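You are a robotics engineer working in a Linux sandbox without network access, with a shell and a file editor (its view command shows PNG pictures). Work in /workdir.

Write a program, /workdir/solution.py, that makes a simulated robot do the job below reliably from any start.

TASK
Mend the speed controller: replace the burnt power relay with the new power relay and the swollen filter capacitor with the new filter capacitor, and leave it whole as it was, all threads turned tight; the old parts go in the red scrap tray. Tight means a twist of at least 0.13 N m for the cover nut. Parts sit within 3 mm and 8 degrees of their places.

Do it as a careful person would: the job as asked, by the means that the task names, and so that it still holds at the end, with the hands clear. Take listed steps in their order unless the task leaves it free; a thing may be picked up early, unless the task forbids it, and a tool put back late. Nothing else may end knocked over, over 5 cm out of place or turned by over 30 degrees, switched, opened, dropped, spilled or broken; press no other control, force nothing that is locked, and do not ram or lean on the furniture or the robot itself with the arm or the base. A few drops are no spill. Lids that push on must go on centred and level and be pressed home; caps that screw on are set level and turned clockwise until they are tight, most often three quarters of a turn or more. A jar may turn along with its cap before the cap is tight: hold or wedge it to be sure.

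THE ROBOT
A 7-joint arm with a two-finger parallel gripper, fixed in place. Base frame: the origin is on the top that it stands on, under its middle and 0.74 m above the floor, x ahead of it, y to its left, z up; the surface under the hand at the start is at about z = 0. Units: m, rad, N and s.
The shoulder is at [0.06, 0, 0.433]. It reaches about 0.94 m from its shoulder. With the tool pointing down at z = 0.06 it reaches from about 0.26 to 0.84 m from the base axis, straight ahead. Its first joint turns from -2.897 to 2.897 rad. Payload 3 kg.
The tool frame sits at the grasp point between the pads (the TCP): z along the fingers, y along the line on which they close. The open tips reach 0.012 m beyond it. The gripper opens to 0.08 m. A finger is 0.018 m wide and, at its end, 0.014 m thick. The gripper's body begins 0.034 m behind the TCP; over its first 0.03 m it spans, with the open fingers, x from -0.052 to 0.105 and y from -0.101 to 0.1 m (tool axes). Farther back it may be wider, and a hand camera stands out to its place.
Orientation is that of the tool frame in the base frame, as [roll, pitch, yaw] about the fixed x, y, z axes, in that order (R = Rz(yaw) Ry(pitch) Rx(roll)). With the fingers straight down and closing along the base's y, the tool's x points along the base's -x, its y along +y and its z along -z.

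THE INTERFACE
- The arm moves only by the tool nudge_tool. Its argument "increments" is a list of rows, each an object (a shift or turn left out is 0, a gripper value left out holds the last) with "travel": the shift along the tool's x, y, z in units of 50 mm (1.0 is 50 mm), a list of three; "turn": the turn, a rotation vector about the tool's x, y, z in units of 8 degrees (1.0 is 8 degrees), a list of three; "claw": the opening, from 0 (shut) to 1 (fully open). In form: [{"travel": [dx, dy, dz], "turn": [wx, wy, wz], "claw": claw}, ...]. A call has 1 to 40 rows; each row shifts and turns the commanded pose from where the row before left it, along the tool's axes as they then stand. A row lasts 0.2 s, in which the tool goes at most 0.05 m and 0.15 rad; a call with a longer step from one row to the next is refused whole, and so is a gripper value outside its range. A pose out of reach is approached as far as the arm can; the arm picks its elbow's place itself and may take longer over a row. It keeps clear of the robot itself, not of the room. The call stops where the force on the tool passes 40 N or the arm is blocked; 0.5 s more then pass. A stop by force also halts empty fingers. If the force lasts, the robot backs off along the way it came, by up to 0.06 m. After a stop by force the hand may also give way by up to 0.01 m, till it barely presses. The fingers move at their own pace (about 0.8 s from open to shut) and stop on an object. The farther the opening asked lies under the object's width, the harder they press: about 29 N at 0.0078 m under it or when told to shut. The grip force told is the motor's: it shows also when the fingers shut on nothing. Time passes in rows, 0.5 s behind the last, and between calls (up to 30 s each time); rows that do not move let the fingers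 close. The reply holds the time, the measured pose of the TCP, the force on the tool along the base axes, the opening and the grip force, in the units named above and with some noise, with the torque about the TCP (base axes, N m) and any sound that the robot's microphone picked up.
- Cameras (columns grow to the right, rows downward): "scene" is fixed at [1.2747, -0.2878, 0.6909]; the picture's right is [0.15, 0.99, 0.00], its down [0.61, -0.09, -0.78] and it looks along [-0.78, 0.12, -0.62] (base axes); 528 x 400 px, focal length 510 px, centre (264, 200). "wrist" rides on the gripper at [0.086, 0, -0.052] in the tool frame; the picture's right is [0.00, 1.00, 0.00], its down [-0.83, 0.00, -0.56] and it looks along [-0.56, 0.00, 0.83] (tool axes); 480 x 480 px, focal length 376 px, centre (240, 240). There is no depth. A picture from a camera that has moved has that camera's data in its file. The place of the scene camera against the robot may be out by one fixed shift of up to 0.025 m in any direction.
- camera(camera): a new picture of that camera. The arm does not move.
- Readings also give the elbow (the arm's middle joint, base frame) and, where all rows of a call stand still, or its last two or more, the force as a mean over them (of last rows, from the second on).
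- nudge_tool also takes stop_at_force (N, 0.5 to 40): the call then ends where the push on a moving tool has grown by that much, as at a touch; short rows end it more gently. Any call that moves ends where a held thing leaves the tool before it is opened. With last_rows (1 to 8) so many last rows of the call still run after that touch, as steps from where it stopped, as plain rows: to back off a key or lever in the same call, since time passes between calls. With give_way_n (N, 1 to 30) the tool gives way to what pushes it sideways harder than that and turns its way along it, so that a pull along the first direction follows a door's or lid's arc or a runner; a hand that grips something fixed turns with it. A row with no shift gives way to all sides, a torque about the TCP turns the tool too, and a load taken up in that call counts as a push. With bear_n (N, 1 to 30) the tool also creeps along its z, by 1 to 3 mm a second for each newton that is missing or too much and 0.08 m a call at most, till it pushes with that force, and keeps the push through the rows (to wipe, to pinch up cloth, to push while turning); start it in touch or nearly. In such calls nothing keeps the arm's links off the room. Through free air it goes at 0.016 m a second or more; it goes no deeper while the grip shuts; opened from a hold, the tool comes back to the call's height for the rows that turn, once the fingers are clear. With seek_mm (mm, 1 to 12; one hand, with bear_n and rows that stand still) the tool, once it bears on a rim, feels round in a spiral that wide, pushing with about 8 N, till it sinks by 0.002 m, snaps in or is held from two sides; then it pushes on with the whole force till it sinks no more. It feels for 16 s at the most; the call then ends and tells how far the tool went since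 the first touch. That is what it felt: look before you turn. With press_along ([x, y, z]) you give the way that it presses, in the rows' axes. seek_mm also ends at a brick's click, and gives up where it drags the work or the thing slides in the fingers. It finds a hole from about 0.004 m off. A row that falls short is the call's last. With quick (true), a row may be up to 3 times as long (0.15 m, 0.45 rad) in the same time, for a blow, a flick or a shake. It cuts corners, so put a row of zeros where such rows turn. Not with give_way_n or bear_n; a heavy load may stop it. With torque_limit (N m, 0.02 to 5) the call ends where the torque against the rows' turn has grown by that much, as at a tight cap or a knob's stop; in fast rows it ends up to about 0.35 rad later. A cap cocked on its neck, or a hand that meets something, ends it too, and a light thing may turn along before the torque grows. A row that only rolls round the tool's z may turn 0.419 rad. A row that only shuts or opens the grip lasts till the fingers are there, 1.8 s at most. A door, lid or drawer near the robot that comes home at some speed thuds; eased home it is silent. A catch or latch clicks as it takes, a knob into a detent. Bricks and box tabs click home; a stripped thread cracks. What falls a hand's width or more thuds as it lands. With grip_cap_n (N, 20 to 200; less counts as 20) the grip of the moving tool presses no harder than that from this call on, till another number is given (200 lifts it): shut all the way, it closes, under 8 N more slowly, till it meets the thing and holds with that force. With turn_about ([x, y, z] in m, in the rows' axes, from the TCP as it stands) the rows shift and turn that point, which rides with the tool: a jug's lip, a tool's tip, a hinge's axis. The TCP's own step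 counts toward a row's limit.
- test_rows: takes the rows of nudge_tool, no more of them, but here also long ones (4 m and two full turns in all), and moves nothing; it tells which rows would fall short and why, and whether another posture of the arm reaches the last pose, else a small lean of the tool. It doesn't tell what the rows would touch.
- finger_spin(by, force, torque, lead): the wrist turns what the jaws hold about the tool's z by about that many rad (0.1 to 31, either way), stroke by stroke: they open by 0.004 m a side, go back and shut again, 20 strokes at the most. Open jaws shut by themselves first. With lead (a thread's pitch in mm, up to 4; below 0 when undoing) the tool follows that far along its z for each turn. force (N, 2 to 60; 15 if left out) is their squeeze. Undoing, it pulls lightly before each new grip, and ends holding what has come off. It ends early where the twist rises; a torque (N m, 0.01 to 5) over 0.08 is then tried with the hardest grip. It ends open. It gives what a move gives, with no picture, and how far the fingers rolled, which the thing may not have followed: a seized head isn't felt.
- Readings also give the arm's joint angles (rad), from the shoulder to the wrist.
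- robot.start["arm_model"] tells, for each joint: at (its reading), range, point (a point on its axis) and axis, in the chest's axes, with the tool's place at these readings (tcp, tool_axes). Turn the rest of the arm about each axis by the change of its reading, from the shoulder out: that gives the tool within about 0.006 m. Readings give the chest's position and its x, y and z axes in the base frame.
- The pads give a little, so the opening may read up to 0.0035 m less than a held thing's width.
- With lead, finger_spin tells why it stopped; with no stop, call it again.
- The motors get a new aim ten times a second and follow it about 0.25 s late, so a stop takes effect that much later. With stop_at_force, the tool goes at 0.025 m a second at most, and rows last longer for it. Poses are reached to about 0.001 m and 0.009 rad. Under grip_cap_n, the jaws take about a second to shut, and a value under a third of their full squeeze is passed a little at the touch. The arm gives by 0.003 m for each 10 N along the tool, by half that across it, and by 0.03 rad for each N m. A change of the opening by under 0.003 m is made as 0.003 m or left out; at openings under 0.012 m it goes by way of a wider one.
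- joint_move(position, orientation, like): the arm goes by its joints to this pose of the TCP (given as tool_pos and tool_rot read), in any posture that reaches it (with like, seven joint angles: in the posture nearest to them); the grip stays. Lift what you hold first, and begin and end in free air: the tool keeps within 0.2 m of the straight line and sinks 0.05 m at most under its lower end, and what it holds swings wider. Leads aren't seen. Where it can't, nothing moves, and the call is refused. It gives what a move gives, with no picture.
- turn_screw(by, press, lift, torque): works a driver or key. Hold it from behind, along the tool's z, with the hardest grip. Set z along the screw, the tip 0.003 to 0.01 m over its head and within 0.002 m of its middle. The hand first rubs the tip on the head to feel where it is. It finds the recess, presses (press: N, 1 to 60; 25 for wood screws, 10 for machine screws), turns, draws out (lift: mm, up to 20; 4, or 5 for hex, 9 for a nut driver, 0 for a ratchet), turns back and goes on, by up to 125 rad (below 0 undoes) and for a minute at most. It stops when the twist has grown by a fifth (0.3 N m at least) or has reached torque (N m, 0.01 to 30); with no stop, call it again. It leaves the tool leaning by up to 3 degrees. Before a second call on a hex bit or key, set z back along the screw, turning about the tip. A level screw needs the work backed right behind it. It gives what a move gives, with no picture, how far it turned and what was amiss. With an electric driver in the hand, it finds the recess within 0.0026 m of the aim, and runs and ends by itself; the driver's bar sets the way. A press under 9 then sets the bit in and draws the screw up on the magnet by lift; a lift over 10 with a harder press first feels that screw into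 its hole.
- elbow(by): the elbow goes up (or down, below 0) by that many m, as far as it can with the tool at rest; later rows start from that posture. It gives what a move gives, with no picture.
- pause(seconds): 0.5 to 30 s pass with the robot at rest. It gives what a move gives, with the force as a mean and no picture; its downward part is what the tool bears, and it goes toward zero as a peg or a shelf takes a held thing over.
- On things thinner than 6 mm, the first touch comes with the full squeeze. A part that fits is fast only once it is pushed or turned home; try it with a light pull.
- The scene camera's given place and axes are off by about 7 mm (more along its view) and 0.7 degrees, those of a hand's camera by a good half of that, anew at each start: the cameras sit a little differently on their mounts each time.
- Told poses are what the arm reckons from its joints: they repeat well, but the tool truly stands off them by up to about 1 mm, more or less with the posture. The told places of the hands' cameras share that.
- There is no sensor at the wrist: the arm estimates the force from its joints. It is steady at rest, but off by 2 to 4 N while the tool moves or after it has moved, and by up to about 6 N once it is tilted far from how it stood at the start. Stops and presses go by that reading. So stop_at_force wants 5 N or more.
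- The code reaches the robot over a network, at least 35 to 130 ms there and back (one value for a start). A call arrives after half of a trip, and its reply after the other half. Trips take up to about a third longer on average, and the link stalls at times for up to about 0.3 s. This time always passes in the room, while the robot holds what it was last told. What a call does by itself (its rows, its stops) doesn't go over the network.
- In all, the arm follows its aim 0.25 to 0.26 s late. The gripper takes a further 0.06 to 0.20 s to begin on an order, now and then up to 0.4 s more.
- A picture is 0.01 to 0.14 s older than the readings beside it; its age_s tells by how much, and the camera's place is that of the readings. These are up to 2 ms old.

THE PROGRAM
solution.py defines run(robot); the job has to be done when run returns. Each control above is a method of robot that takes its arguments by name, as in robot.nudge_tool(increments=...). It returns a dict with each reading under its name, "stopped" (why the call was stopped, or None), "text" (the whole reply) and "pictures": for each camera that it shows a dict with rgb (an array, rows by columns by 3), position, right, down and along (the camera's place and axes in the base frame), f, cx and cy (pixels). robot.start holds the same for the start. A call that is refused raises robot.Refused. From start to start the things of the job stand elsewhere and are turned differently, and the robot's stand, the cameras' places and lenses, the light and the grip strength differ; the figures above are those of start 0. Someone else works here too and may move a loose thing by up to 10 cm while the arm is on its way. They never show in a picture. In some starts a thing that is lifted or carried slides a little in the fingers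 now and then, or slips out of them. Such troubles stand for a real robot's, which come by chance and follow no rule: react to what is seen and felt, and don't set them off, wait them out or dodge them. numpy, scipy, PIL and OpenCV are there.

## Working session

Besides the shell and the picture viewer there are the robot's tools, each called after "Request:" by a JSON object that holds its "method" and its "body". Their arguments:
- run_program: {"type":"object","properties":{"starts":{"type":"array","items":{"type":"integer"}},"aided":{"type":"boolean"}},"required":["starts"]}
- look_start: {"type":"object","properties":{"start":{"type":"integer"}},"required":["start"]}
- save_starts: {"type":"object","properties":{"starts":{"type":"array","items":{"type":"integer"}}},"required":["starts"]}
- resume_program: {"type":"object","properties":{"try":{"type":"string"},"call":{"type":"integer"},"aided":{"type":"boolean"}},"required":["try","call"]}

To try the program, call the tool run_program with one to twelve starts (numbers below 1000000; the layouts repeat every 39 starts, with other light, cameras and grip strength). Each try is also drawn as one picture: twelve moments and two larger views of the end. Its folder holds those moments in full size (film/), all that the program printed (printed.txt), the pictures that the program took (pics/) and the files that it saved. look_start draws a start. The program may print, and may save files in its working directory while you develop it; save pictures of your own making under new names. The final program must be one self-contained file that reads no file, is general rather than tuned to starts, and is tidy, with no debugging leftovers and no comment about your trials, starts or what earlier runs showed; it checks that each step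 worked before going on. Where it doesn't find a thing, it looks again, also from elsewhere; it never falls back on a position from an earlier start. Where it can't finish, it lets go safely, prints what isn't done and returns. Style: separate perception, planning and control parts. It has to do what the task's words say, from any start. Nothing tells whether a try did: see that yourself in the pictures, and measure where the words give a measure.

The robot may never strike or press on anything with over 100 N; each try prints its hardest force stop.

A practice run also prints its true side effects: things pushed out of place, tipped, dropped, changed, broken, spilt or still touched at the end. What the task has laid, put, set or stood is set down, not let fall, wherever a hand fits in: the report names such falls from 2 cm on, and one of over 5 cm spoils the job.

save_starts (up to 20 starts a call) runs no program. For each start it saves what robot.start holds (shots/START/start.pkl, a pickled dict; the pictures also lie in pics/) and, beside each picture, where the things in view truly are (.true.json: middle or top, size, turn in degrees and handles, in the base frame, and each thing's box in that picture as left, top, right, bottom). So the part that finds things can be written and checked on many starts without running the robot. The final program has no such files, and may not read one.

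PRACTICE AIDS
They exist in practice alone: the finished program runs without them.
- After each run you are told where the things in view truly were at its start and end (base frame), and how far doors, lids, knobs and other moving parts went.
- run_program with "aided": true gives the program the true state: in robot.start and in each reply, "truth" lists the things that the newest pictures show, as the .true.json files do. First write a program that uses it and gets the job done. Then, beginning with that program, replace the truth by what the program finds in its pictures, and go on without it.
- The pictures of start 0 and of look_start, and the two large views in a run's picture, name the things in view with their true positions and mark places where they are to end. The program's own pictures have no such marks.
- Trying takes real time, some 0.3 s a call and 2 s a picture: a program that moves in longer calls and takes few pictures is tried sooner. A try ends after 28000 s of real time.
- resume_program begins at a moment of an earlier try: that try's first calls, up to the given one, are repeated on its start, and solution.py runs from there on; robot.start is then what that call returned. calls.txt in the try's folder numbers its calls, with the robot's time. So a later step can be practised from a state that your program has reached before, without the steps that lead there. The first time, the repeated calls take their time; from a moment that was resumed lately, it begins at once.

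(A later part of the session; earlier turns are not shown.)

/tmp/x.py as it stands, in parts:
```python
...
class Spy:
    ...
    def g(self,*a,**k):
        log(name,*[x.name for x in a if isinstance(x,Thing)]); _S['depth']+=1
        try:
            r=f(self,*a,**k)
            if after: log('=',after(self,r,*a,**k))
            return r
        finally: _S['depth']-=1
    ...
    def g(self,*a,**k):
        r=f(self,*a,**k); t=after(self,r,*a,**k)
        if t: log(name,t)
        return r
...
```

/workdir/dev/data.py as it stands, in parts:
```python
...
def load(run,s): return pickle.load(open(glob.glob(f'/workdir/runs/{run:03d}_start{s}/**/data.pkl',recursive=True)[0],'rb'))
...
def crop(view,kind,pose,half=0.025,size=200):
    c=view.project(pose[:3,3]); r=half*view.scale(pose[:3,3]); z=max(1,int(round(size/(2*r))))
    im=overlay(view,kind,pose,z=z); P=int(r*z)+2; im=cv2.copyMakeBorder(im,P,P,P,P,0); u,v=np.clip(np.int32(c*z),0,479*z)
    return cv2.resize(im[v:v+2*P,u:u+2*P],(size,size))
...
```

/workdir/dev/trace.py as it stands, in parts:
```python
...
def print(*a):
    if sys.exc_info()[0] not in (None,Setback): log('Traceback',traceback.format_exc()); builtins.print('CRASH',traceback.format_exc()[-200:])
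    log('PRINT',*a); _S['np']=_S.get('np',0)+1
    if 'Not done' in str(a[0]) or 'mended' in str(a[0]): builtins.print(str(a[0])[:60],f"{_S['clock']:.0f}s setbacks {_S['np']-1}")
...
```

View /workdir/tmp/end_038_start1000.png

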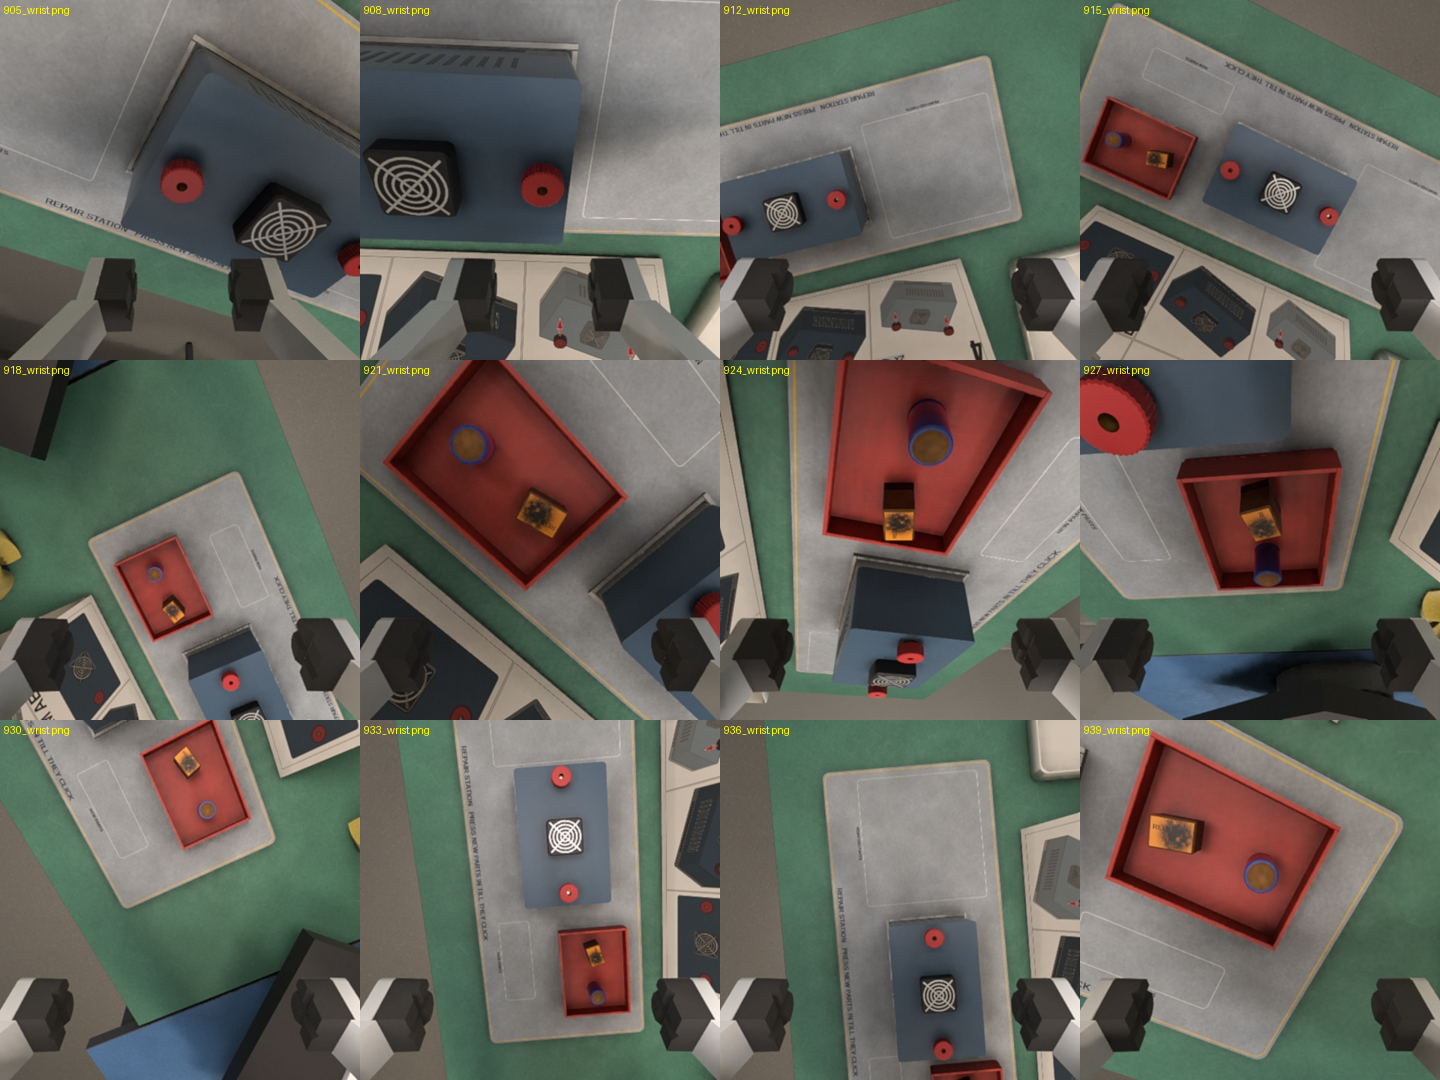

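```bash
cd /workdir && ls shots | tr '\n' ' '; ls shots/25; ls shots/25/pics 2>/dev/null; python3 -c "
import json,glob
for f in glob.glob('shots/25/**/*.true.json',recursive=True):
    d=json.load(open(f)); print(f); print(json.dumps(d)[:1800])
"; cat runs/038_start1000/pics/560_wrist.json; sed -n 195,280p solution.py; sed -n 2040,2120p solution.py
```

```text
0 1 10 11 12 13 14 15 16 17 18 19 2 20 21 22 23 24 25 26 27 28 29 3 30 31 32 33 34 35 36 37 38 39 4 5 6 7 8 9 pics
start.pkl
000_scene.json
000_scene.png
000_scene.true.json
000_wrist.json
000_wrist.png
000_wrist.true.json
shots/25/pics/000_wrist.true.json
{"time_s": 0.0, "things": [{"name": "vented cover", "centre": [0.371, 0.562, 0.055], "size": [0.16, 0.104, 0.07], "yaw": -135.0, "tilt": 0, "foot_top_z": [0.02, 0.091], "box": [214, 312, 360, 437]}, {"name": "cover nut", "centre": [0.416, 0.607, 0.083], "size": [0.022, 0.022, 0.013], "yaw": -135.0, "tilt": 0, "foot_top_z": [0.076, 0.089], "box": [313, 416, 331, 432]}, {"name": "cover nut", "centre": [0.326, 0.517, 0.083], "size": [0.022, 0.022, 0.013], "yaw": -135.0, "tilt": 0, "foot_top_z": [0.076, 0.089], "box": [244, 371, 263, 390]}, {"name": "new power relay", "centre": [0.503, 0.588, 0.018], "size": [0.028, 0.02, 0.028], "yaw": -60.0, "tilt": 90, "foot_top_z": [0.008, 0.028]}, {"name": "new filter capacitor", "centre": [0.173, 0.471, 0.023], "size": [0.022, 0.022, 0.03], "yaw": -135.0, "tilt": 0, "foot_top_z": [0.008, 0.038], "box": [201, 225, 223, 257]}, {"name": "red scrap tray", "top": [0.262, 0.403, 0.012], "size": [0.118, 0.088], "yaw": 45.0}, {"name": "scrap tray", "centre": [0.262, 0.403, 0.019], "size": [0.126, 0.096, 0.022], "yaw": -135.0, "tilt": 0, "foot_top_z": [0.008, 0.03], "box": [89, 242, 224, 350]}, {"name": "speed controller base", "centre":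 [0.371, 0.562, 0.045], "size": [0.16, 0.104, 0.074], "yaw": -135.0, "tilt": 0, "foot_top_z": [0.008, 0.083], "box": [217, 305, 349, 368]}, {"name": "repair jig", "centre": [0.364, 0.569, 0.006], "size": [0.6, 0.24, 0.012], "yaw": -135.0, "tilt": 0, "foot_top_z": [0.0, 0.012], "box": [52, 141, 420, 457]}]}
shots/25/pics/000_scene.true.json
{"time_s": 0.0, "things": [{"name": "vented cover", "centre": [0.371, 0.562, 0.055], "size": [0.16, 0.104, 0.07], "yaw": -135.0, "tilt": 0, "foot_top_z": [0.02, 0.091], "box": [139, 239, 258, 350]}, {"name": "cover nut", "centre": [0.416, 0.607, 0.083], "size": [0.022, 0.022, 0.013], "yaw": -135.0, "tilt": 0, "foot_top_z": [0.076, 0.089], "box": [166, 289, 183, 304]}, {"name": "cover nut", "centre": [0.326, 0.517, 0.083], "size": [0.022, 0.022, 0.013], "yaw": -135.0, "tilt": 0, "foot_top_z": [0.076, 0.089], "box": [217, 242, 232, 256]}, {"name": "new power relay", "centre": [0.503, 0.588, 0.018], "size": [0.028, 0.02, 0.028], "yaw": -60.0, "tilt": 90, "foot_top_z": [0.008, 0.028], "box": [102, 319, 130, 349]}, {"name": "new filter capacitor", "centre": [0.173, 0.471, 0.023], "size": [0.022, 0.022, 0.03], "yaw": -135.0, "tilt": 0, "foot_top_z": [0.008, 0.038], "box": [299, 238, 313, 259]}, {"name": "red scrap tray", "top": [0.262, 0.403, 0.012], "size": [0.118, 0.088], "yaw": 45.0}, {"name": "scrap tray", "centre": [0.262, 0.403, 0.019], "size": [0.126, 0.096, 0.022], "yaw": -135.0, "tilt": 0, "foot_top_z": [0.008, 0.03], "box": [207, 208, 286, 261]}, {"name": "speed controller base", "centre": [0.371, 0.562, 0.045], "size": [0.16, 0.104, 0.074], "yaw": -135.0, "tilt": 0, "foot_top_z": [0.008, 0.083], "box": [144, 287, 258, 356]}, {"name": "repair jig", "centre": [0.364, 0.569, 0.006], "size": [0.6, 0.24, 0.012], "yaw": -135.0, "tilt":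 0, "foot_top_z": [0.0, 0.012], "box": [21, 205, 352, 400]}]}
{"position": [0.3454, 0.4718, 0.1697], "right": [-0.9957, -0.0929, 0.0054], "down": [-0.0738, 0.8238, 0.562], "along": [-0.0567, 0.5592, -0.8272], "f": 375.6, "cx": 240.0, "cy": 240.0, "age_s": 0.05}
    def extent(self, pose, way=Z):
        """How far the thing reaches from its middle along a direction."""
        share = np.abs(way @ pose[:3, :3])
        if self.is_round:
            return self.half[0] * np.hypot(share[0], share[1]) + self.half[2] * share[2]
        return self.half @ share

    def up(self, pose):
        """The direction, in its own axes, that points up when it settles flat from that pose."""
        way = pose[2, :3]
        if self.is_round and abs(way[2]) < 0.7:
            return unit(way * [1, 1, 0])
        index = 2 if self.is_round else np.argmax(np.abs(way))
        return np.sign(way[index]) * np.eye(3)[index]

    def resting(self, pose, floor):
        """The nearest pose in which it lies flat on a floor of that height."""
        flat = frame(pose[:3, 3], least_turn(pose[:3, :3] @ self.up(pose), Z) @ pose[:3, :3])
        flat[2, 3] = floor + self.extent(flat)
        return flat

    def rests(self):
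        """The ways in which it may lie on a level top, at every twelfth of a turn that matters."""
        on_end = [np.eye(3), turn(np.pi * X)]
        on_side = [turn(np.pi / 2 * X)] + ([] if self.is_round else [turn(np.pi / 2 * Y)])
        ways = itertools.chain(itertools.product(on_end, range(1 if self.is_round else 6)),
                               itertools.product(on_side, range(12)))
        return [turn(30 * DEG * step * Z) @ way for way, step in ways]


def relay_kind():
    outer, inner = oblong(0.014, 0.01, 0.0011), oblong(0.0129, 0.0089, 1e-5)
    layers = [(-0.014, outer), (-0.007, outer), (-0.00699, inner), (-0.0058, outer), (0.0129, outer), (0.014, inner)]
    return Kind((0.014, 0.01, 0.014), [(Solid(layers, ["dull", "black", "black"] + ["orange"] * 4), "orange")])


def capacitor_kind(top_colour):
    layers = [(-0.015, circle(0.0103)), (-0.0143, circle(0.011)), (0.0143, circle(0.011)),
              (0.015, circle(0.0103)), (0.01502, circle(0.0092))]
    return Kind((0.011, 0.011, 0.015), [(Solid(layers, ["blue"] * 5 + [top_colour]), "blue")], is_round=True)


def nut_disc(x=0.0, z=0.0):
    layers = [(-0.0035, 0.0103), (-0.003, 0.0109), (0.0059, 0.0109), (0.0065, 0.0103), (0.00651, 0.0025)]
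    return Solid([(z + height, circle(radius)) for height, radius in layers], ["red"] * 5 + ["bore"], (x, 0))


# Heights are above the table; places are in the bench frame.
JIG_LOW, JIG_HIGH = (-0.3, -0.13, 0.0), (0.3, 0.11, 0.008)
JIG_TOP = JIG_HIGH[2]
BOARD_TOP, SOCKET_TOP = 0.032, 0.038
COVER_SEAT, COVER_HALF_HEIGHT = 0.048, 0.028
FAN_HALF, FAN_HEIGHT = 0.02, 0.015
STUD_X, STUD_TOP = 0.064, 0.083
NUT_SEAT, NUT_ON_TIP = 0.0825, 0.088
THREAD_PITCH = 0.0008
TRAY_WALL = 0.004
RELAY_PLACE, CAPACITOR_PLACE = (-0.024, -0.02), (0.026, -0.02)
LEAFLET_WIDTH, LEAFLET_LENGTH, LEAFLET_LEAN = 0.42, 0.297, 26.6 * DEG

RELAY = relay_kind()
CAPACITOR = capacitor_kind("silver")
SWOLLEN_CAPACITOR = capacitor_kind("brown")
NUT = Kind((0.011, 0.011, 0.0065), [(nut_disc(), "red"), (prism(circle(0.007), -0.0065, -0.0035, "brass")[0], None)],
           is_round=True)
TRAY = Kind((0.063, 0.048, 0.011), [prism(oblong(0.063, 0.048), -0.011, 0.011, "red")])
SHELL_MARKS = [
    prism(oblong(0.08, 0.052, 0.002), -COVER_HALF_HEIGHT, COVER_HALF_HEIGHT, "slate", sides="vague"),
    prism(oblong(FAN_HALF, FAN_HALF, 0.002), COVER_HALF_HEIGHT, COVER_HALF_HEIGHT + 0.0125, "not slate",
          sides="vague")]
COVER = Kind((0.08, 0.052, COVER_HALF_HEIGHT), SHELL_MARKS + [
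    prism(circle(0.0035), COVER_HALF_HEIGHT - 0.0001, COVER_HALF_HEIGHT, "not slate", (x, 0))
    for x in (STUD_X, -STUD_X)])
CLOSED_COVER = Kind(COVER.half, SHELL_MARKS + [
    (nut_disc(x, NUT_SEAT - COVER_SEAT), "red") for x in (STUD_X, -STUD_X)])

# The fixtures have their origin on the board's top, or at the stud's tip.
BOARD = Kind((0.072, 0.044, 0), [prism(oblong(0.072, 0.044, 0.002), -0.0001, 0, "green")])
RELAY_SOCKET = Kind((0.016, 0.012, 0), [prism(oblong(0.016, 0.012), 0, SOCKET_TOP - BOARD_TOP, "not green")])
CAPACITOR_SOCKET = Kind((0.0135, 0.0135, 0), [prism(circle(0.0135), 0, SOCKET_TOP - BOARD_TOP, "not green")],
                        is_round=True)
STUD = Kind((0.0025, 0.0025, 0), [(Solid(
    [(-0.007, circle(0.0025)), (-0.004, circle(0.0025)), (-0.0007, circle(0.0025)), (0, circle(0.0018))],
    ["vague", "vague"] + ["not slate"] * 3), "not slate")], is_round=True)

                self.hand.rise()

    # The parts that plug in

    def plug_in(self, part, socket, place):
        """Fetch a new part and press it into its socket."""
        def seats(pose):
            yaws = np.arange(0, 360, 20) * DEG if part.kind.is_round else [0]
            return lambda grasp: [(pose @ level((0, 0, part.kind.half[2]), yaw), 0) for yaw in yaws]

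        pose = self.world.bench @ frame((*place, BOARD_TOP))
        self.take_upright(part, seats(pose))
        grasp = self.hand.grasp
        seat = self.goal_for_load(seats(pose), HOVER)
        hover = shifted(grasp.tool(seat), HOVER * Z)
        found = self.scout.measure_fixture(
            socket, pose, [self.planner.side_view(hover, seat[:3, 3], grasp.width), hover])
        if found is None:
            raise Setback(f"the socket for the {part.name} does not show")
        seat = found @ inverse(pose) @ seat
        if not self.hangs_well(seat):
            raise Setback(f"the {part.name} has slid in the fingers")
        self.hand.move(shifted(grasp.tool(seat), HOVER * Z))
        self.arm.sounds = ""
        self.find_way_in(seat, SOCKET_TOP - BOARD_TOP)
        self.hand.release()
        self.hand.rise(0.03)
        part.pose, part.fitted = seat, self.press_home(carry(seat, part.kind.half[2] * Z))
        self.hand.rise()
        if not part.fitted:
            raise Setback(f"the {part.name} did not click home")

    def press_home(self, top):
        """Press on a part's top with shut fingers, harder each time; tell whether it has clicked."""
        axes = self.arm.aim[:3, :3]
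        lowest = (np.clip(-0.2 * axes[2, 0], -0.007, 0.007), 0, 0.012)
        touch = frame(top - axes @ lowest, axes)
        self.hand.move(shifted(touch, 0.008 * Z), claw=0.0)
        for force in (16, 26, 34):
            self.arm.glide(shifted(touch, -0.02 * Z), 0.008, stop_at_force=force)
            self.hand.move(shifted(touch, 0.004 * Z), 0.03)
            if "snap" in self.arm.sounds:
                return True
        return False

    def find_way_in(self, seat, depth):
        """Lower the load into a seat that is so deep, trying round about if it meets the rim."""
        for offset in np.vstack([(0, 0), circle(0.0011, 6), circle(0.0021, 10)]):
            above = shifted(self.hand.grasp.tool(seat), (*offset, depth + 0.004))
            self.hand.lower(above)
            self.hand.steady(above)
            if self.hand.lower(shifted(self.arm.aim, -(depth + 0.004) * Z), beyond=0.002, force=8) < 0.0032:
                return
        raise Setback(f"the {self.world.held().name} does not go in")

    # The cover

    def refit_cover(self):
        """Fetch the cover and lower it over the studs."""
        world, cover = self.world, self.world.cover
        board = self.scout.measure_fixture(
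            BOARD, world.bench @ frame((0, 0, BOARD_TOP)), self.planner.views_from_above(0.17)[::2])
        if board is None:
            raise Setback("the board does not show")
        world.set_bench(level((*board[:2, 3], 0), yaw_of(board)))
        seat = world.bench @ frame((0, 0, COVER_SEAT))
        self.take_upright(cover, lambda grasp: [(seat, 0)])
        grasp = self.hand.grasp
        self.hand.travel(shifted(grasp.tool(seat), (STUD_TOP - 0.008) * Z))
        self.scout.measure_load()
        self.hand.move(shifted(grasp.tool(seat), (STUD_TOP - 0.008) * Z))
        self.find_way_in(seat, 0.014)
        self.scout.measure_load()
        if self.arm.pose[2, 3] - grasp.tool(seat)[2, 3] > 0.004:
            raise Setback("the cover does not go down")
        self.hand.release()
        cover.pose, cover.fitted = seat, True
        self.hand.rise()

    # The nuts
```

```bash
cd /workdir && cat > dev/boardsheet.py <<'EOF'
import sys, glob, os, json
import numpy as np
from PIL import Image, ImageDraw
prefix = sys.argv[1]; starts = [int(s) for s in sys.argv[2:]]
sheet = Image.new('RGB', (4*400, ((len(starts)+3)//4)*400))
for k, s in enumerate(starts):
    base = None
    for f in glob.glob(f'shots/{s%39}/pics/*.true.json'):
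        for t in json.load(open(f))['things']:
            if t['name'] in ('speed controller base', 'vented cover'): base = t
    c = np.array(base['centre'][:2]); a = np.radians(base['yaw'])
    R = np.array([[np.cos(a), -np.sin(a)], [np.sin(a), np.cos(a)]])
    files = sorted(glob.glob(f'runs/{prefix}_start{s}/pics/*_wrist.png'), key=lambda p: int(os.path.basename(p).split('_')[0]))
    good = []
    for f in files:
        cam = json.load(open(f[:-4]+'.json')); im = np.asarray(Image.open(f).convert('RGB')).astype(float)
        def proj(p):
            d = np.array(p) - cam['position']; z = d @ cam['along']
            return np.array([cam['cx'] + cam['f']*(d @ cam['right'])/z, cam['cy'] + cam['f']*(d @ cam['down'])/z]), z
        for sign in (1, -1):
            rp, z = proj([*(c + sign*R @ [-0.024, -0.02]), 0.060]); cp, _ = proj([*(c + sign*R @ [0.026, -0.02]), 0.062])
            if z < 0.05 or z > 0.3 or min(*rp, *cp) < 30 or max(*rp, *cp) > 450: continue
            r = np.median(im[int(rp[1])-8:int(rp[1])+9, int(rp[0])-8:int(rp[0])+9].reshape(-1, 3), 0)
            q = np.median(im[int(cp[1])-5:int(cp[1])+6, int(cp[0])-5:int(cp[0])+6].reshape(-1, 3), 0)
            if r[0] > 1.25*r[1] and r[1] > 1.3*r[2] and r[0] > 90 and q[2] > 0.75*q[0] and q.mean() > 60:
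                good.append((f, (rp+cp)/2, z))
    if not good:
        print(s, 'none'); continue
    f, mid, z = good[-1]
    half = 376*0.075/z
    im = Image.open(f).convert('RGB').crop((mid[0]-half, mid[1]-half, mid[0]+half, mid[1]+half)).resize((400, 400), Image.LANCZOS)
    ImageDraw.Draw(im).text((4, 4), f'{s} {os.path.basename(f)}', fill=(255, 255, 0))
    sheet.paste(im, (k % 4*400, k//4*400)); print(s, [os.path.basename(g[0])[:-10] for g in good])
sheet.save(f'tmp/board_{prefix}.png')
EOF
python3 dev/boardsheet.py 038 $(seq 1000 1011)
```

```text
1000 ['558', '592', '595']
1001 ['567', '569', '597', '600']
1002 ['535', '538']
1003 ['586', '589']
1004 ['531', '533', '562', '565']
1005 ['558', '561']
1006 ['567', '601', '604']
1007 ['552', '555']
1008 ['508', '510', '539', '543']
1009 ['637', '640']
1010 ['508', '511', '513', '545', '548']
1011 ['694', '715', '744', '747']
```

View /workdir/tmp/board_038.png

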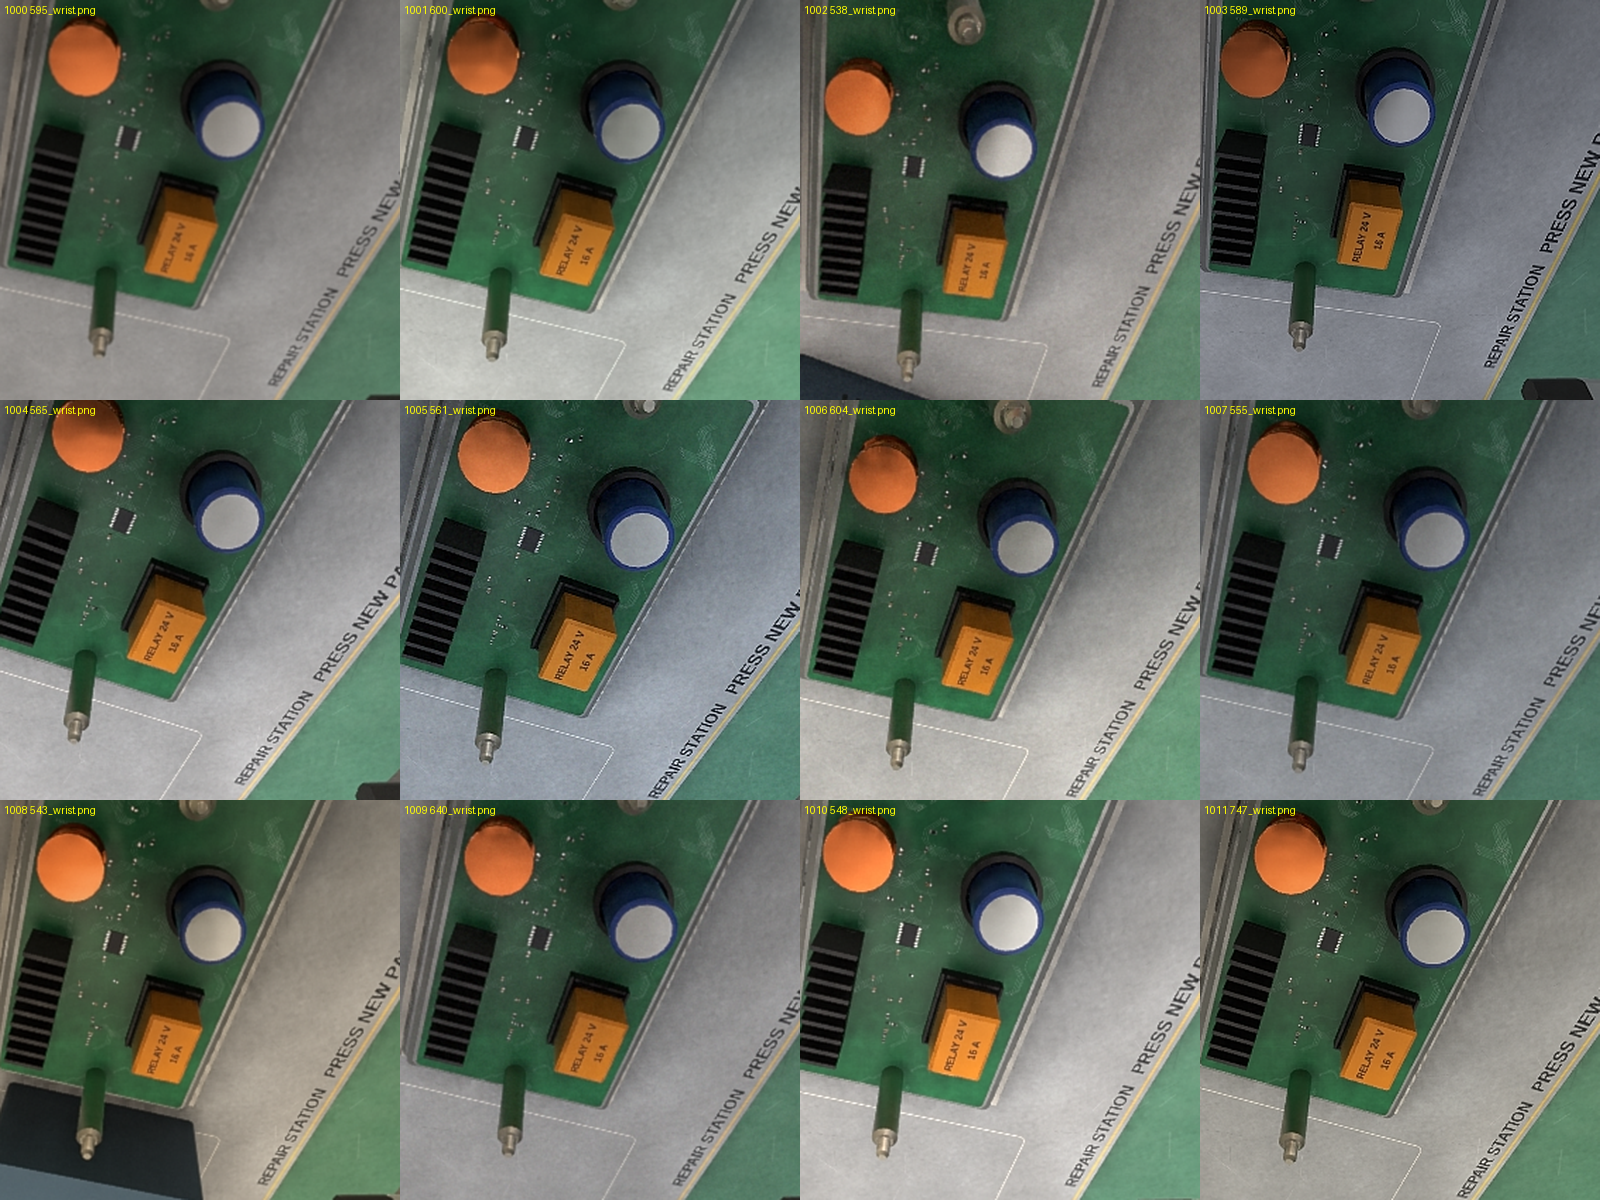

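Request:
{"method": "run_program", "body": {"starts": [1012,1013,1014,1015,1016,1017,1018,1019,1020,1021,1022,1023]}}

```text
start 1012: the simulator could not run this start; take another

start 1013: the program ran to its end; ended at 1187 s after 785 calls; force stops 0; side effects: none; picture: runs/039_start1013/film.png
truly, at the start (base frame, m): vented cover middle [0.66, 0.135, 0.055], turned 180.0 degrees; cover nut middle [0.724, 0.135, 0.083], turned -180.0 degrees; cover nut middle [0.596, 0.135, 0.083], turned -180.0 degrees; new power relay middle [0.485, 0.178, 0.018], turned 152.0 degrees; new filter capacitor middle [0.429, 0.253, 0.019], turned -102.0 degrees; red scrap tray top [0.47, 0.1, 0.012], turned 0.0 degrees; scrap tray middle [0.47, 0.1, 0.019], turned 180.0 degrees; speed controller base middle [0.66, 0.135, 0.045], turned 180.0 degrees; repair jig middle [0.66, 0.145, 0.006], turned 180.0 degrees; speed controller leaflet middle [0.636, -0.161, 0.133], turned -168.0 degrees; yellow bench cloth middle [0.295, -0.138, 0.024], its own corners [[0.323, -0.202, 0.002], [0.235, -0.207, 0.021], [0.221, -0.079, 0.014], [0.406, -0.203, 0.001]], 17% lying open
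truly, at the end (base frame, m): vented cover middle [0.659, 0.133, 0.055], turned 180.0 degrees; cover nut middle [0.724, 0.134, 0.083], turned -39.0 degrees; cover nut middle [0.596, 0.135, 0.083], turned -116.0 degrees; burnt power relay middle [0.441, 0.097, 0.026], turned 0.0 degrees; swollen filter capacitor middle [0.501, 0.097, 0.029], turned -60.0 degrees; red scrap tray top [0.47, 0.099, 0.012], turned 0.0 degrees; scrap tray middle [0.47, 0.099, 0.019], turned 180.0 degrees; speed controller base middle [0.66, 0.134, 0.045], turned 180.0 degrees; repair jig middle [0.66, 0.144, 0.006], turned 180.0 degrees; speed controller leaflet middle [0.636, -0.161, 0.133], turned -168.0 degrees; yellow bench cloth middle [0.295, -0.138, 0.024], its own corners [[0.323, -0.202, 0.002], [0.235, -0.207, 0.021], [0.221, -0.079, 0.014], [0.406, -0.203, 0.001]], 17% lying open
The controller is mended.

start 1014: the program ran to its end; ended at 1356 s after 850 calls; force stops 0; side effects: none; picture: runs/039_start1014/film.png
truly, at the start (base frame, m): vented cover middle [0.633, -0.301, 0.055], turned 135.0 degrees; cover nut middle [0.678, -0.346, 0.083], turned 135.0 degrees; cover nut middle [0.588, -0.255, 0.083], turned 135.0 degrees; new power relay middle [0.704, -0.383, 0.018], turned -162.0 degrees; new filter capacitor middle [0.562, -0.064, 0.019], turned -150.0 degrees; red scrap tray top [0.474, -0.191, 0.012], turned -45.0 degrees; scrap tray middle [0.474, -0.191, 0.019], turned 135.0 degrees; speed controller base middle [0.633, -0.301, 0.045], turned 135.0 degrees; repair jig middle [0.64, -0.293, 0.006], turned 135.0 degrees; yellow bench cloth middle [0.182, -0.235, 0.024], its own corners [[0.156, -0.301, 0.002], [0.09, -0.242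, 0.021], [0.171, -0.141, 0.014], [0.214, -0.36, 0.001]], 17% lying open; speed controller leaflet middle [0.486, -0.487, 0.133], turned 135.0 degrees
truly, at the end (base frame, m): vented cover middle [0.632, -0.298, 0.055], turned 135.0 degrees; cover nut middle [0.678, -0.345, 0.083], turned 19.0 degrees; cover nut middle [0.587, -0.254, 0.083], turned -58.0 degrees; burnt power relay middle [0.494, -0.211, 0.026], turned -60.0 degrees; swollen filter capacitor middle [0.452, -0.167, 0.029], turned 90.0 degrees; red scrap tray top [0.474, -0.19, 0.012], turned -45.0 degrees; scrap tray middle [0.474, -0.19, 0.019], turned 135.0 degrees; speed controller base middle [0.632, -0.299, 0.045], turned 135.0 degrees; repair jig middle [0.64, -0.293, 0.006], turned 135.0 degrees; speed controller leaflet middle [0.486, -0.487, 0.133], turned 135.0 degrees; yellow bench cloth middle [0.182, -0.235, 0.024], its own corners [[0.156, -0.301, 0.002], [0.09, -0.242, 0.021], [0.171, -0.141, 0.014], [0.214, -0.36, 0.001]], 17% lying open
The controller is mended.

start 1015: the program ran to its end; ended at 744 s after 484 calls; force stops 0; side effects: none; picture: runs/039_start1015/film.png
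truly, at the start (base frame, m): vented cover middle [0.704, -0.371, 0.055], turned 135.0 degrees; cover nut middle [0.749, -0.416, 0.083], turned 135.0 degrees; cover nut middle [0.658, -0.326, 0.083], turned 135.0 degrees; new power relay middle [0.781, -0.248, 0.015], turned 121.0 degrees; new filter capacitor middle [0.612, -0.11, 0.019], turned -129.0 degrees; red scrap tray top [0.566, -0.219, 0.012], turned 136.0 degrees; scrap tray middle [0.566, -0.219, 0.019], turned -44.0 degrees; yellow bench cloth middle [0.252, -0.306, 0.024], its own corners [[0.227, -0.371, 0.002], [0.161, -0.313, 0.021], [0.242, -0.212, 0.014], [0.285, -0.43, 0.001]], 17% lying open; speed controller base middle [0.704, -0.371, 0.045], turned 135.0 degrees
truly, at the end (base frame, m): vented cover middle [0.505, -0.004, 0.035], turned -135.0 degrees; cover nut middle [0.669, -0.209, 0.015], turned -172.0 degrees; cover nut middle [0.724, -0.152, 0.007], turned 172.0 degrees; new power relay middle [0.866, -0.283, 0.01], turned 119.0 degrees; burnt power relay middle [0.587, -0.239, 0.026], turned -30.0 degrees; swollen filter capacitor middle [0.7, -0.338, 0.049], turned 135.0 degrees; red scrap tray top [0.566, -0.219, 0.012], turned 136.0 degrees; speed controller base middle [0.704, -0.37, 0.045], turned 135.0 degrees; repair jig middle [0.711, -0.364, 0.006], turned 135.0 degrees; scrap tray middle [0.566, -0.219, 0.019], turned -44.0 degrees; speed controller leaflet middle [0.517, -0.544, 0.133], turned 140.0 degrees
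fit the new relay: the hand finds no way to move the new relay
fit the new relay: the hand finds no way to move the new relay
fit the new relay: the hand finds no way to move the new relay
fit the new relay: the hand finds no way to move the new relay
fit the new relay: the hand finds no way to move the new relay
fit the new relay: the hand finds no way to move the new relay
fit the new relay: the hand finds no way to move the new relay
fit the new relay: the hand finds no way to move the new relay
fit the new relay: the hand finds no way to move the new relay
fit the new relay: the hand finds no way to move the new relay
Not done: fit the new relay; scrap the swollen capacitor; fit the new capacitor; put the cover back; tighten the first nut; tighten the second nut; check the bench

start 1016: the program ran to its end; ended at 1361 s after 898 calls; force stops 0; side effects: none; picture: runs/039_start1016/film.png
truly, at the start (base frame, m): vented cover middle [0.71, 0.235, 0.055], turned 180.0 degrees; cover nut middle [0.774, 0.235, 0.083], turned -180.0 degrees; cover nut middle [0.646, 0.235, 0.083], turned -180.0 degrees; new power relay middle [0.65, 0.145, 0.018], turned -125.0 degrees; new filter capacitor middle [0.47, 0.351, 0.019], turned -113.0 degrees; red scrap tray top [0.526, 0.189, 0.012], turned 45.0 degrees; scrap tray middle [0.526, 0.189, 0.019], turned -135.0 degrees; speed controller base middle [0.71, 0.235, 0.045], turned 180.0 degrees; repair jig middle [0.71, 0.245, 0.006], turned 180.0 degrees; speed controller leaflet middle [0.697, -0.022, 0.133], turned 179.0 degrees; yellow bench cloth middle [0.345, -0.038, 0.024], its own corners [[0.373, -0.102, 0.002], [0.285, -0.107, 0.021], [0.271, 0.021, 0.014], [0.456, -0.103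, 0.001]], 17% lying open
truly, at the end (base frame, m): vented cover middle [0.709, 0.236, 0.055], turned 180.0 degrees; cover nut middle [0.773, 0.235, 0.083], turned -151.0 degrees; cover nut middle [0.645, 0.236, 0.083], turned -87.0 degrees; burnt power relay middle [0.547, 0.212, 0.026], turned 30.0 degrees; swollen filter capacitor middle [0.502, 0.17, 0.029], turned 0.0 degrees; red scrap tray top [0.525, 0.19, 0.012], turned 45.0 degrees; scrap tray middle [0.525, 0.19, 0.019], turned -135.0 degrees; speed controller base middle [0.709, 0.236, 0.045], turned 180.0 degrees; repair jig middle [0.709, 0.246, 0.006], turned 180.0 degrees; speed controller leaflet middle [0.697, -0.022, 0.133], turned 179.0 degrees; yellow bench cloth middle [0.345, -0.038, 0.024], its own corners [[0.373, -0.102, 0.002], [0.285, -0.107, 0.021], [0.271, 0.021, 0.014], [0.456, -0.103, 0.001]], 17% lying open
The controller is mended.

start 1017: the program ran to its end; ended at 1333 s after 873 calls; force stops 0; side effects: none; picture: runs/039_start1017/film.png
truly, at the start (base frame, m): vented cover middle [0.371, 0.562, 0.055], turned -135.0 degrees; cover nut middle [0.416, 0.607, 0.083], turned -135.0 degrees; cover nut middle [0.326, 0.517, 0.083], turned -135.0 degrees; new power relay middle [0.291, 0.605, 0.018], turned 40.0 degrees; new filter capacitor middle [0.153, 0.494, 0.019], turned -54.0 degrees; red scrap tray top [0.262, 0.403, 0.012], turned 45.0 degrees; speed controller leaflet middle [0.566, 0.368, 0.133], turned -124.0 degrees; scrap tray middle [0.262, 0.403, 0.019], turned -135.0 degrees; yellow bench cloth middle [0.306, 0.111, 0.024], its own corners [[0.371, 0.085, 0.002], [0.313, 0.02, 0.021], [0.212, 0.101, 0.014], [0.43, 0.144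, 0.001]], 17% lying open; speed controller base middle [0.371, 0.562, 0.045], turned -135.0 degrees; repair jig middle [0.364, 0.569, 0.006], turned -135.0 degrees
truly, at the end (base frame, m): vented cover middle [0.371, 0.561, 0.055], turned -135.0 degrees; cover nut middle [0.417, 0.607, 0.083], turned -4.0 degrees; burnt power relay middle [0.283, 0.423, 0.026], turned -120.0 degrees; swollen filter capacitor middle [0.241, 0.38, 0.029], turned -180.0 degrees; red scrap tray top [0.262, 0.403, 0.012], turned 45.0 degrees; scrap tray middle [0.262, 0.403, 0.019], turned -135.0 degrees; speed controller base middle [0.371, 0.562, 0.045], turned -135.0 degrees; repair jig middle [0.364, 0.569, 0.006], turned -135.0 degrees; speed controller leaflet middle [0.566, 0.368, 0.133], turned -124.0 degrees; yellow bench cloth middle [0.306, 0.111, 0.024], its own corners [[0.371, 0.085, 0.002], [0.313, 0.02, 0.021], [0.212, 0.101, 0.014], [0.43, 0.144, 0.001]], 17% lying open
The controller is mended.

start 1018: the program ran to its end; ended at 1614 s after 1039 calls; force stops 0; side effects: none; picture: runs/039_start1018/film.png
truly, at the start (base frame, m): vented cover middle [0.583, 0.35, 0.055], turned -135.0 degrees; cover nut middle [0.629, 0.395, 0.083], turned -135.0 degrees; cover nut middle [0.538, 0.305, 0.083], turned -135.0 degrees; new power relay middle [0.575, 0.466, 0.018], turned 8.0 degrees; new filter capacitor middle [0.373, 0.293, 0.019], turned -51.0 degrees; red scrap tray top [0.474, 0.191, 0.012], turned 45.0 degrees; yellow bench cloth middle [0.518, -0.101, 0.024], its own corners [[0.584, -0.127, 0.002], [0.525, -0.193, 0.021], [0.424, -0.112, 0.014], [0.643, -0.069, 0.001]], 17% lying open; scrap tray middle [0.474, 0.191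, 0.019], turned -135.0 degrees; speed controller leaflet middle [0.759, 0.184, 0.133], turned -135.0 degrees
truly, at the end (base frame, m): vented cover middle [0.582, 0.35, 0.055], turned -135.0 degrees; cover nut middle [0.628, 0.394, 0.083], turned 24.0 degrees; cover nut middle [0.537, 0.304, 0.083], turned 0.0 degrees; burnt power relay middle [0.494, 0.211, 0.026], turned -150.0 degrees; swollen filter capacitor middle [0.452, 0.169, 0.029], turned 177.0 degrees; red scrap tray top [0.473, 0.19, 0.012], turned 45.0 degrees; scrap tray middle [0.473, 0.19, 0.019], turned -135.0 degrees; speed controller base middle [0.583, 0.349, 0.045], turned -135.0 degrees; repair jig middle [0.576, 0.356, 0.006], turned -135.0 degrees; speed controller leaflet middle [0.759, 0.184, 0.133], turned -135.0 degrees; yellow bench cloth middle [0.518, -0.101, 0.024], its own corners [[0.584, -0.127, 0.002], [0.525, -0.193, 0.021], [0.424, -0.112, 0.014], [0.643, -0.069, 0.001]], 17% lying open
fit the new relay: the new relay slipped out of the fingers
fit the new relay: the new relay is not where it was
tighten the first nut: the first nut slipped out of the fingers
The controller is mended.

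start 1019: the program ran to its end; ended at 1434 s after 895 calls; force stops 0; side effects: none; picture: runs/039_start1019/film.png
truly, at the start (base frame, m): vented cover middle [0.71, 0.085, 0.055], turned 180.0 degrees; cover nut middle [0.774, 0.085, 0.083], turned -180.0 degrees; cover nut middle [0.646, 0.085, 0.083], turned -180.0 degrees; new power relay middle [0.778, 0.184, 0.018], turned 75.0 degrees; new filter capacitor middle [0.48, 0.178, 0.019], turned -96.0 degrees; red scrap tray top [0.475, 0.082, 0.012], turned -100.0 degrees; yellow bench cloth middle [0.345, -0.188, 0.024], its own corners [[0.373, -0.252, 0.002], [0.285, -0.257, 0.021], [0.271, -0.129, 0.014], [0.456, -0.253, 0.001]], 17% lying open; speed controller leaflet middle [0.686, -0.2, 0.133], turned 173.0 degrees
truly, at the end (base frame, m): vented cover middle [0.71, 0.083, 0.055], turned 180.0 degrees; cover nut middle [0.774, 0.084, 0.083], turned 98.0 degrees; cover nut middle [0.646, 0.084, 0.083], turned 116.0 degrees; burnt power relay middle [0.48, 0.11, 0.026], turned -90.0 degrees; swollen filter capacitor middle [0.469, 0.05, 0.029], turned -155.0 degrees; red scrap tray top [0.475, 0.081, 0.012], turned -100.0 degrees; scrap tray middle [0.475, 0.081, 0.019], turned 80.0 degrees; speed controller base middle [0.71, 0.084, 0.045], turned 180.0 degrees; repair jig middle [0.71, 0.094, 0.006], turned 180.0 degrees; yellow bench cloth middle [0.345, -0.188, 0.024], its own corners [[0.373, -0.252, 0.002], [0.285, -0.257, 0.021], [0.271, -0.129, 0.014], [0.456, -0.253, 0.001]], 17% lying open; speed controller leaflet middle [0.686, -0.2, 0.133], turned 173.0 degrees
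fit the new relay: the new relay is not where it was
The controller is mended.

start 1020: the program ran to its end; ended at 1322 s after 836 calls; force stops 0; side effects: none; picture: runs/039_start1020/film.png
truly, at the start (base frame, m): vented cover middle [0.668, -0.336, 0.055], turned 135.0 degrees; cover nut middle [0.714, -0.381, 0.083], turned 135.0 degrees; cover nut middle [0.623, -0.29, 0.083], turned 135.0 degrees; new power relay middle [0.636, -0.213, 0.018], turned 17.0 degrees; new filter capacitor middle [0.557, -0.15, 0.019], turned -150.0 degrees; red scrap tray top [0.509, -0.226, 0.012], turned -45.0 degrees; scrap tray middle [0.509, -0.226, 0.019], turned 135.0 degrees; speed controller leaflet middle [0.473, -0.49, 0.133], turned 131.0 degrees; yellow bench cloth middle [0.217, -0.27, 0.024], its own corners [[0.191, -0.336, 0.002], [0.126, -0.277, 0.021], [0.207, -0.177, 0.014], [0.25, -0.395, 0.001]], 17% lying open; speed controller base middle [0.668, -0.336, 0.045], turned 135.0 degrees; repair jig middle [0.675, -0.329, 0.006], turned 135.0 degrees
truly, at the end (base frame, m): vented cover middle [0.67, -0.336, 0.055], turned 135.0 degrees; cover nut middle [0.715, -0.382, 0.083], turned -104.0 degrees; cover nut middle [0.625, -0.291, 0.083], turned 49.0 degrees; burnt power relay middle [0.533, -0.249, 0.026], turned -30.0 degrees; swollen filter capacitor middle [0.491, -0.208, 0.029], turned -91.0 degrees; red scrap tray top [0.51, -0.227, 0.012], turned -45.0 degrees; scrap tray middle [0.51, -0.227, 0.019], turned 135.0 degrees; speed controller base middle [0.67, -0.337, 0.045], turned 135.0 degrees; repair jig middle [0.676, -0.329, 0.006], turned 135.0 degrees; speed controller leaflet middle [0.473, -0.49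, 0.133], turned 131.0 degrees; yellow bench cloth middle [0.217, -0.27, 0.024], its own corners [[0.191, -0.336, 0.002], [0.126, -0.277, 0.021], [0.207, -0.177, 0.014], [0.25, -0.395, 0.001]], 17% lying open
The controller is mended.

start 1021: the program ran to its end; ended at 1303 s after 862 calls; force stops 0; side effects: none; picture: runs/039_start1021/film.png
truly, at the start (base frame, m): vented cover middle [0.407, 0.597, 0.055], turned -135.0 degrees; cover nut middle [0.452, 0.643, 0.083], turned -135.0 degrees; cover nut middle [0.361, 0.552, 0.083], turned -135.0 degrees; new power relay middle [0.318, 0.691, 0.018], turned 1.0 degrees; new filter capacitor middle [0.206, 0.538, 0.019], turned -54.0 degrees; red scrap tray top [0.267, 0.457, 0.012], turned -138.0 degrees; yellow bench cloth middle [0.341, 0.146, 0.024], its own corners [[0.407, 0.121, 0.002], [0.348, 0.055, 0.021], [0.248, 0.136, 0.014], [0.466, 0.179, 0.001]], 17% lying open; scrap tray middle [0.267, 0.457, 0.019], turned 42.0 degrees; speed controller leaflet middle [0.618, 0.429, 0.133], turned -137.0 degrees
truly, at the end (base frame, m): vented cover middle [0.408, 0.598, 0.055], turned -135.0 degrees; cover nut middle [0.453, 0.642, 0.083], turned 161.0 degrees; cover nut middle [0.362, 0.552, 0.083], turned -51.0 degrees; burnt power relay middle [0.247, 0.438, 0.026], turned -120.0 degrees; swollen filter capacitor middle [0.291, 0.477, 0.029], turned 180.0 degrees; red scrap tray top [0.267, 0.458, 0.012], turned -138.0 degrees; scrap tray middle [0.267, 0.458, 0.019], turned 42.0 degrees; speed controller base middle [0.407, 0.597, 0.045], turned -135.0 degrees; repair jig middle [0.4, 0.605, 0.006], turned -135.0 degrees; speed controller leaflet middle [0.618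, 0.429, 0.133], turned -137.0 degrees; yellow bench cloth middle [0.341, 0.146, 0.024], its own corners [[0.407, 0.121, 0.002], [0.348, 0.055, 0.021], [0.248, 0.136, 0.014], [0.466, 0.179, 0.001]], 17% lying open
The controller is mended.

start 1022: the program ran to its end; ended at 1998 s after 1412 calls; force stops 0; side effects: mend nut0 on the floor; mend capacitor on the floor; picture: runs/039_start1022/film.png
truly, at the start (base frame, m): vented cover middle [0.407, 0.668, 0.055], turned -135.0 degrees; cover nut middle [0.452, 0.713, 0.083], turned -135.0 degrees; cover nut middle [0.361, 0.623, 0.083], turned -135.0 degrees; new power relay middle [0.269, 0.643, 0.018], turned 145.0 degrees; new filter capacitor middle [0.145, 0.581, 0.019], turned -95.0 degrees; red scrap tray top [0.274, 0.513, 0.012], turned -142.0 degrees; scrap tray middle [0.274, 0.513, 0.019], turned 38.0 degrees; yellow bench cloth middle [0.341, 0.217, 0.024], its own corners [[0.407, 0.191, 0.002], [0.348, 0.126, 0.021], [0.248, 0.207, 0.014], [0.466, 0.25, 0.001]], 17% lying open; speed controller base middle [0.407, 0.668, 0.045], turned -135.0 degrees
truly, at the end (base frame, m): vented cover middle [0.055, 0.455, 0.035], turned 135.0 degrees; cover nut middle [0.215, 0.604, 0.015], turned -158.0 degrees; new power relay middle [0.41, 0.699, 0.046], turned -134.0 degrees; burnt power relay middle [0.252, 0.497, 0.026], turned 60.0 degrees; swollen filter capacitor middle [0.298, 0.531, 0.029], turned -180.0 degrees; red scrap tray top [0.275, 0.513, 0.012], turned -142.0 degrees; speed controller leaflet middle [0.581, 0.474, 0.133], turned -137.0 degrees; speed controller base middle [0.407, 0.667, 0.045], turned -135.0 degrees; repair jig middle [0.4, 0.675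, 0.006], turned -135.0 degrees; scrap tray middle [0.275, 0.513, 0.019], turned 38.0 degrees
take off the cover: the cover slipped out of the fingers
fit the new relay: the jaws missed the new relay
fit the new capacitor: the new capacitor is nowhere to be seen
fit the new capacitor: the new capacitor is nowhere to be seen
fit the new capacitor: the new capacitor is nowhere to be seen
fit the new capacitor: the new capacitor is nowhere to be seen
fit the new capacitor: the new capacitor is nowhere to be seen
fit the new capacitor: the new capacitor is nowhere to be seen
fit the new capacitor: the new capacitor is nowhere to be seen
fit the new capacitor: the new capacitor is nowhere to be seen
fit the new capacitor: the new capacitor is nowhere to be seen
fit the new capacitor: the new capacitor is nowhere to be seen
Not done: fit the new capacitor; put the cover back; tighten the first nut; tighten the second nut; check the bench

start 1023: the program ran to its end; ended at 1596 s after 951 calls; force stops 0; side effects: none; picture: runs/039_start1023/film.png
truly, at the start (base frame, m): vented cover middle [0.407, 0.668, 0.055], turned -135.0 degrees; cover nut middle [0.452, 0.713, 0.083], turned -135.0 degrees; cover nut middle [0.361, 0.623, 0.083], turned -135.0 degrees; new power relay middle [0.195, 0.635, 0.018], turned 157.0 degrees; new filter capacitor middle [0.14, 0.604, 0.015], turned 139.0 degrees; red scrap tray top [0.248, 0.514, 0.012], turned -42.0 degrees; yellow bench cloth middle [0.341, 0.217, 0.024], its own corners [[0.407, 0.191, 0.002], [0.348, 0.126, 0.021], [0.248, 0.207, 0.014], [0.466, 0.249, 0.001]], 17% lying open; scrap tray middle [0.248, 0.514, 0.019], turned 138.0 degrees; speed controller leaflet middle [0.583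, 0.497, 0.133], turned -140.0 degrees; speed controller base middle [0.407, 0.668, 0.045], turned -135.0 degrees; repair jig middle [0.4, 0.675, 0.006], turned -135.0 degrees
truly, at the end (base frame, m): vented cover middle [0.406, 0.669, 0.055], turned -135.0 degrees; cover nut middle [0.452, 0.714, 0.083], turned -86.0 degrees; cover nut middle [0.361, 0.624, 0.083], turned -98.0 degrees; burnt power relay middle [0.226, 0.537, 0.026], turned 120.0 degrees; swollen filter capacitor middle [0.271, 0.496, 0.029], turned -91.0 degrees; red scrap tray top [0.248, 0.515, 0.012], turned -42.0 degrees; scrap tray middle [0.248, 0.515, 0.019], turned 138.0 degrees; speed controller base middle [0.406, 0.669, 0.045], turned -135.0 degrees; repair jig middle [0.399, 0.676, 0.006], turned -135.0 degrees; speed controller leaflet middle [0.583, 0.497, 0.133], turned -140.0 degrees; yellow bench cloth middle [0.341, 0.217, 0.024], its own corners [[0.407, 0.191, 0.002], [0.348, 0.126, 0.021], [0.248, 0.207, 0.014], [0.466, 0.249, 0.001]], 17% lying open
The controller is mended.
```

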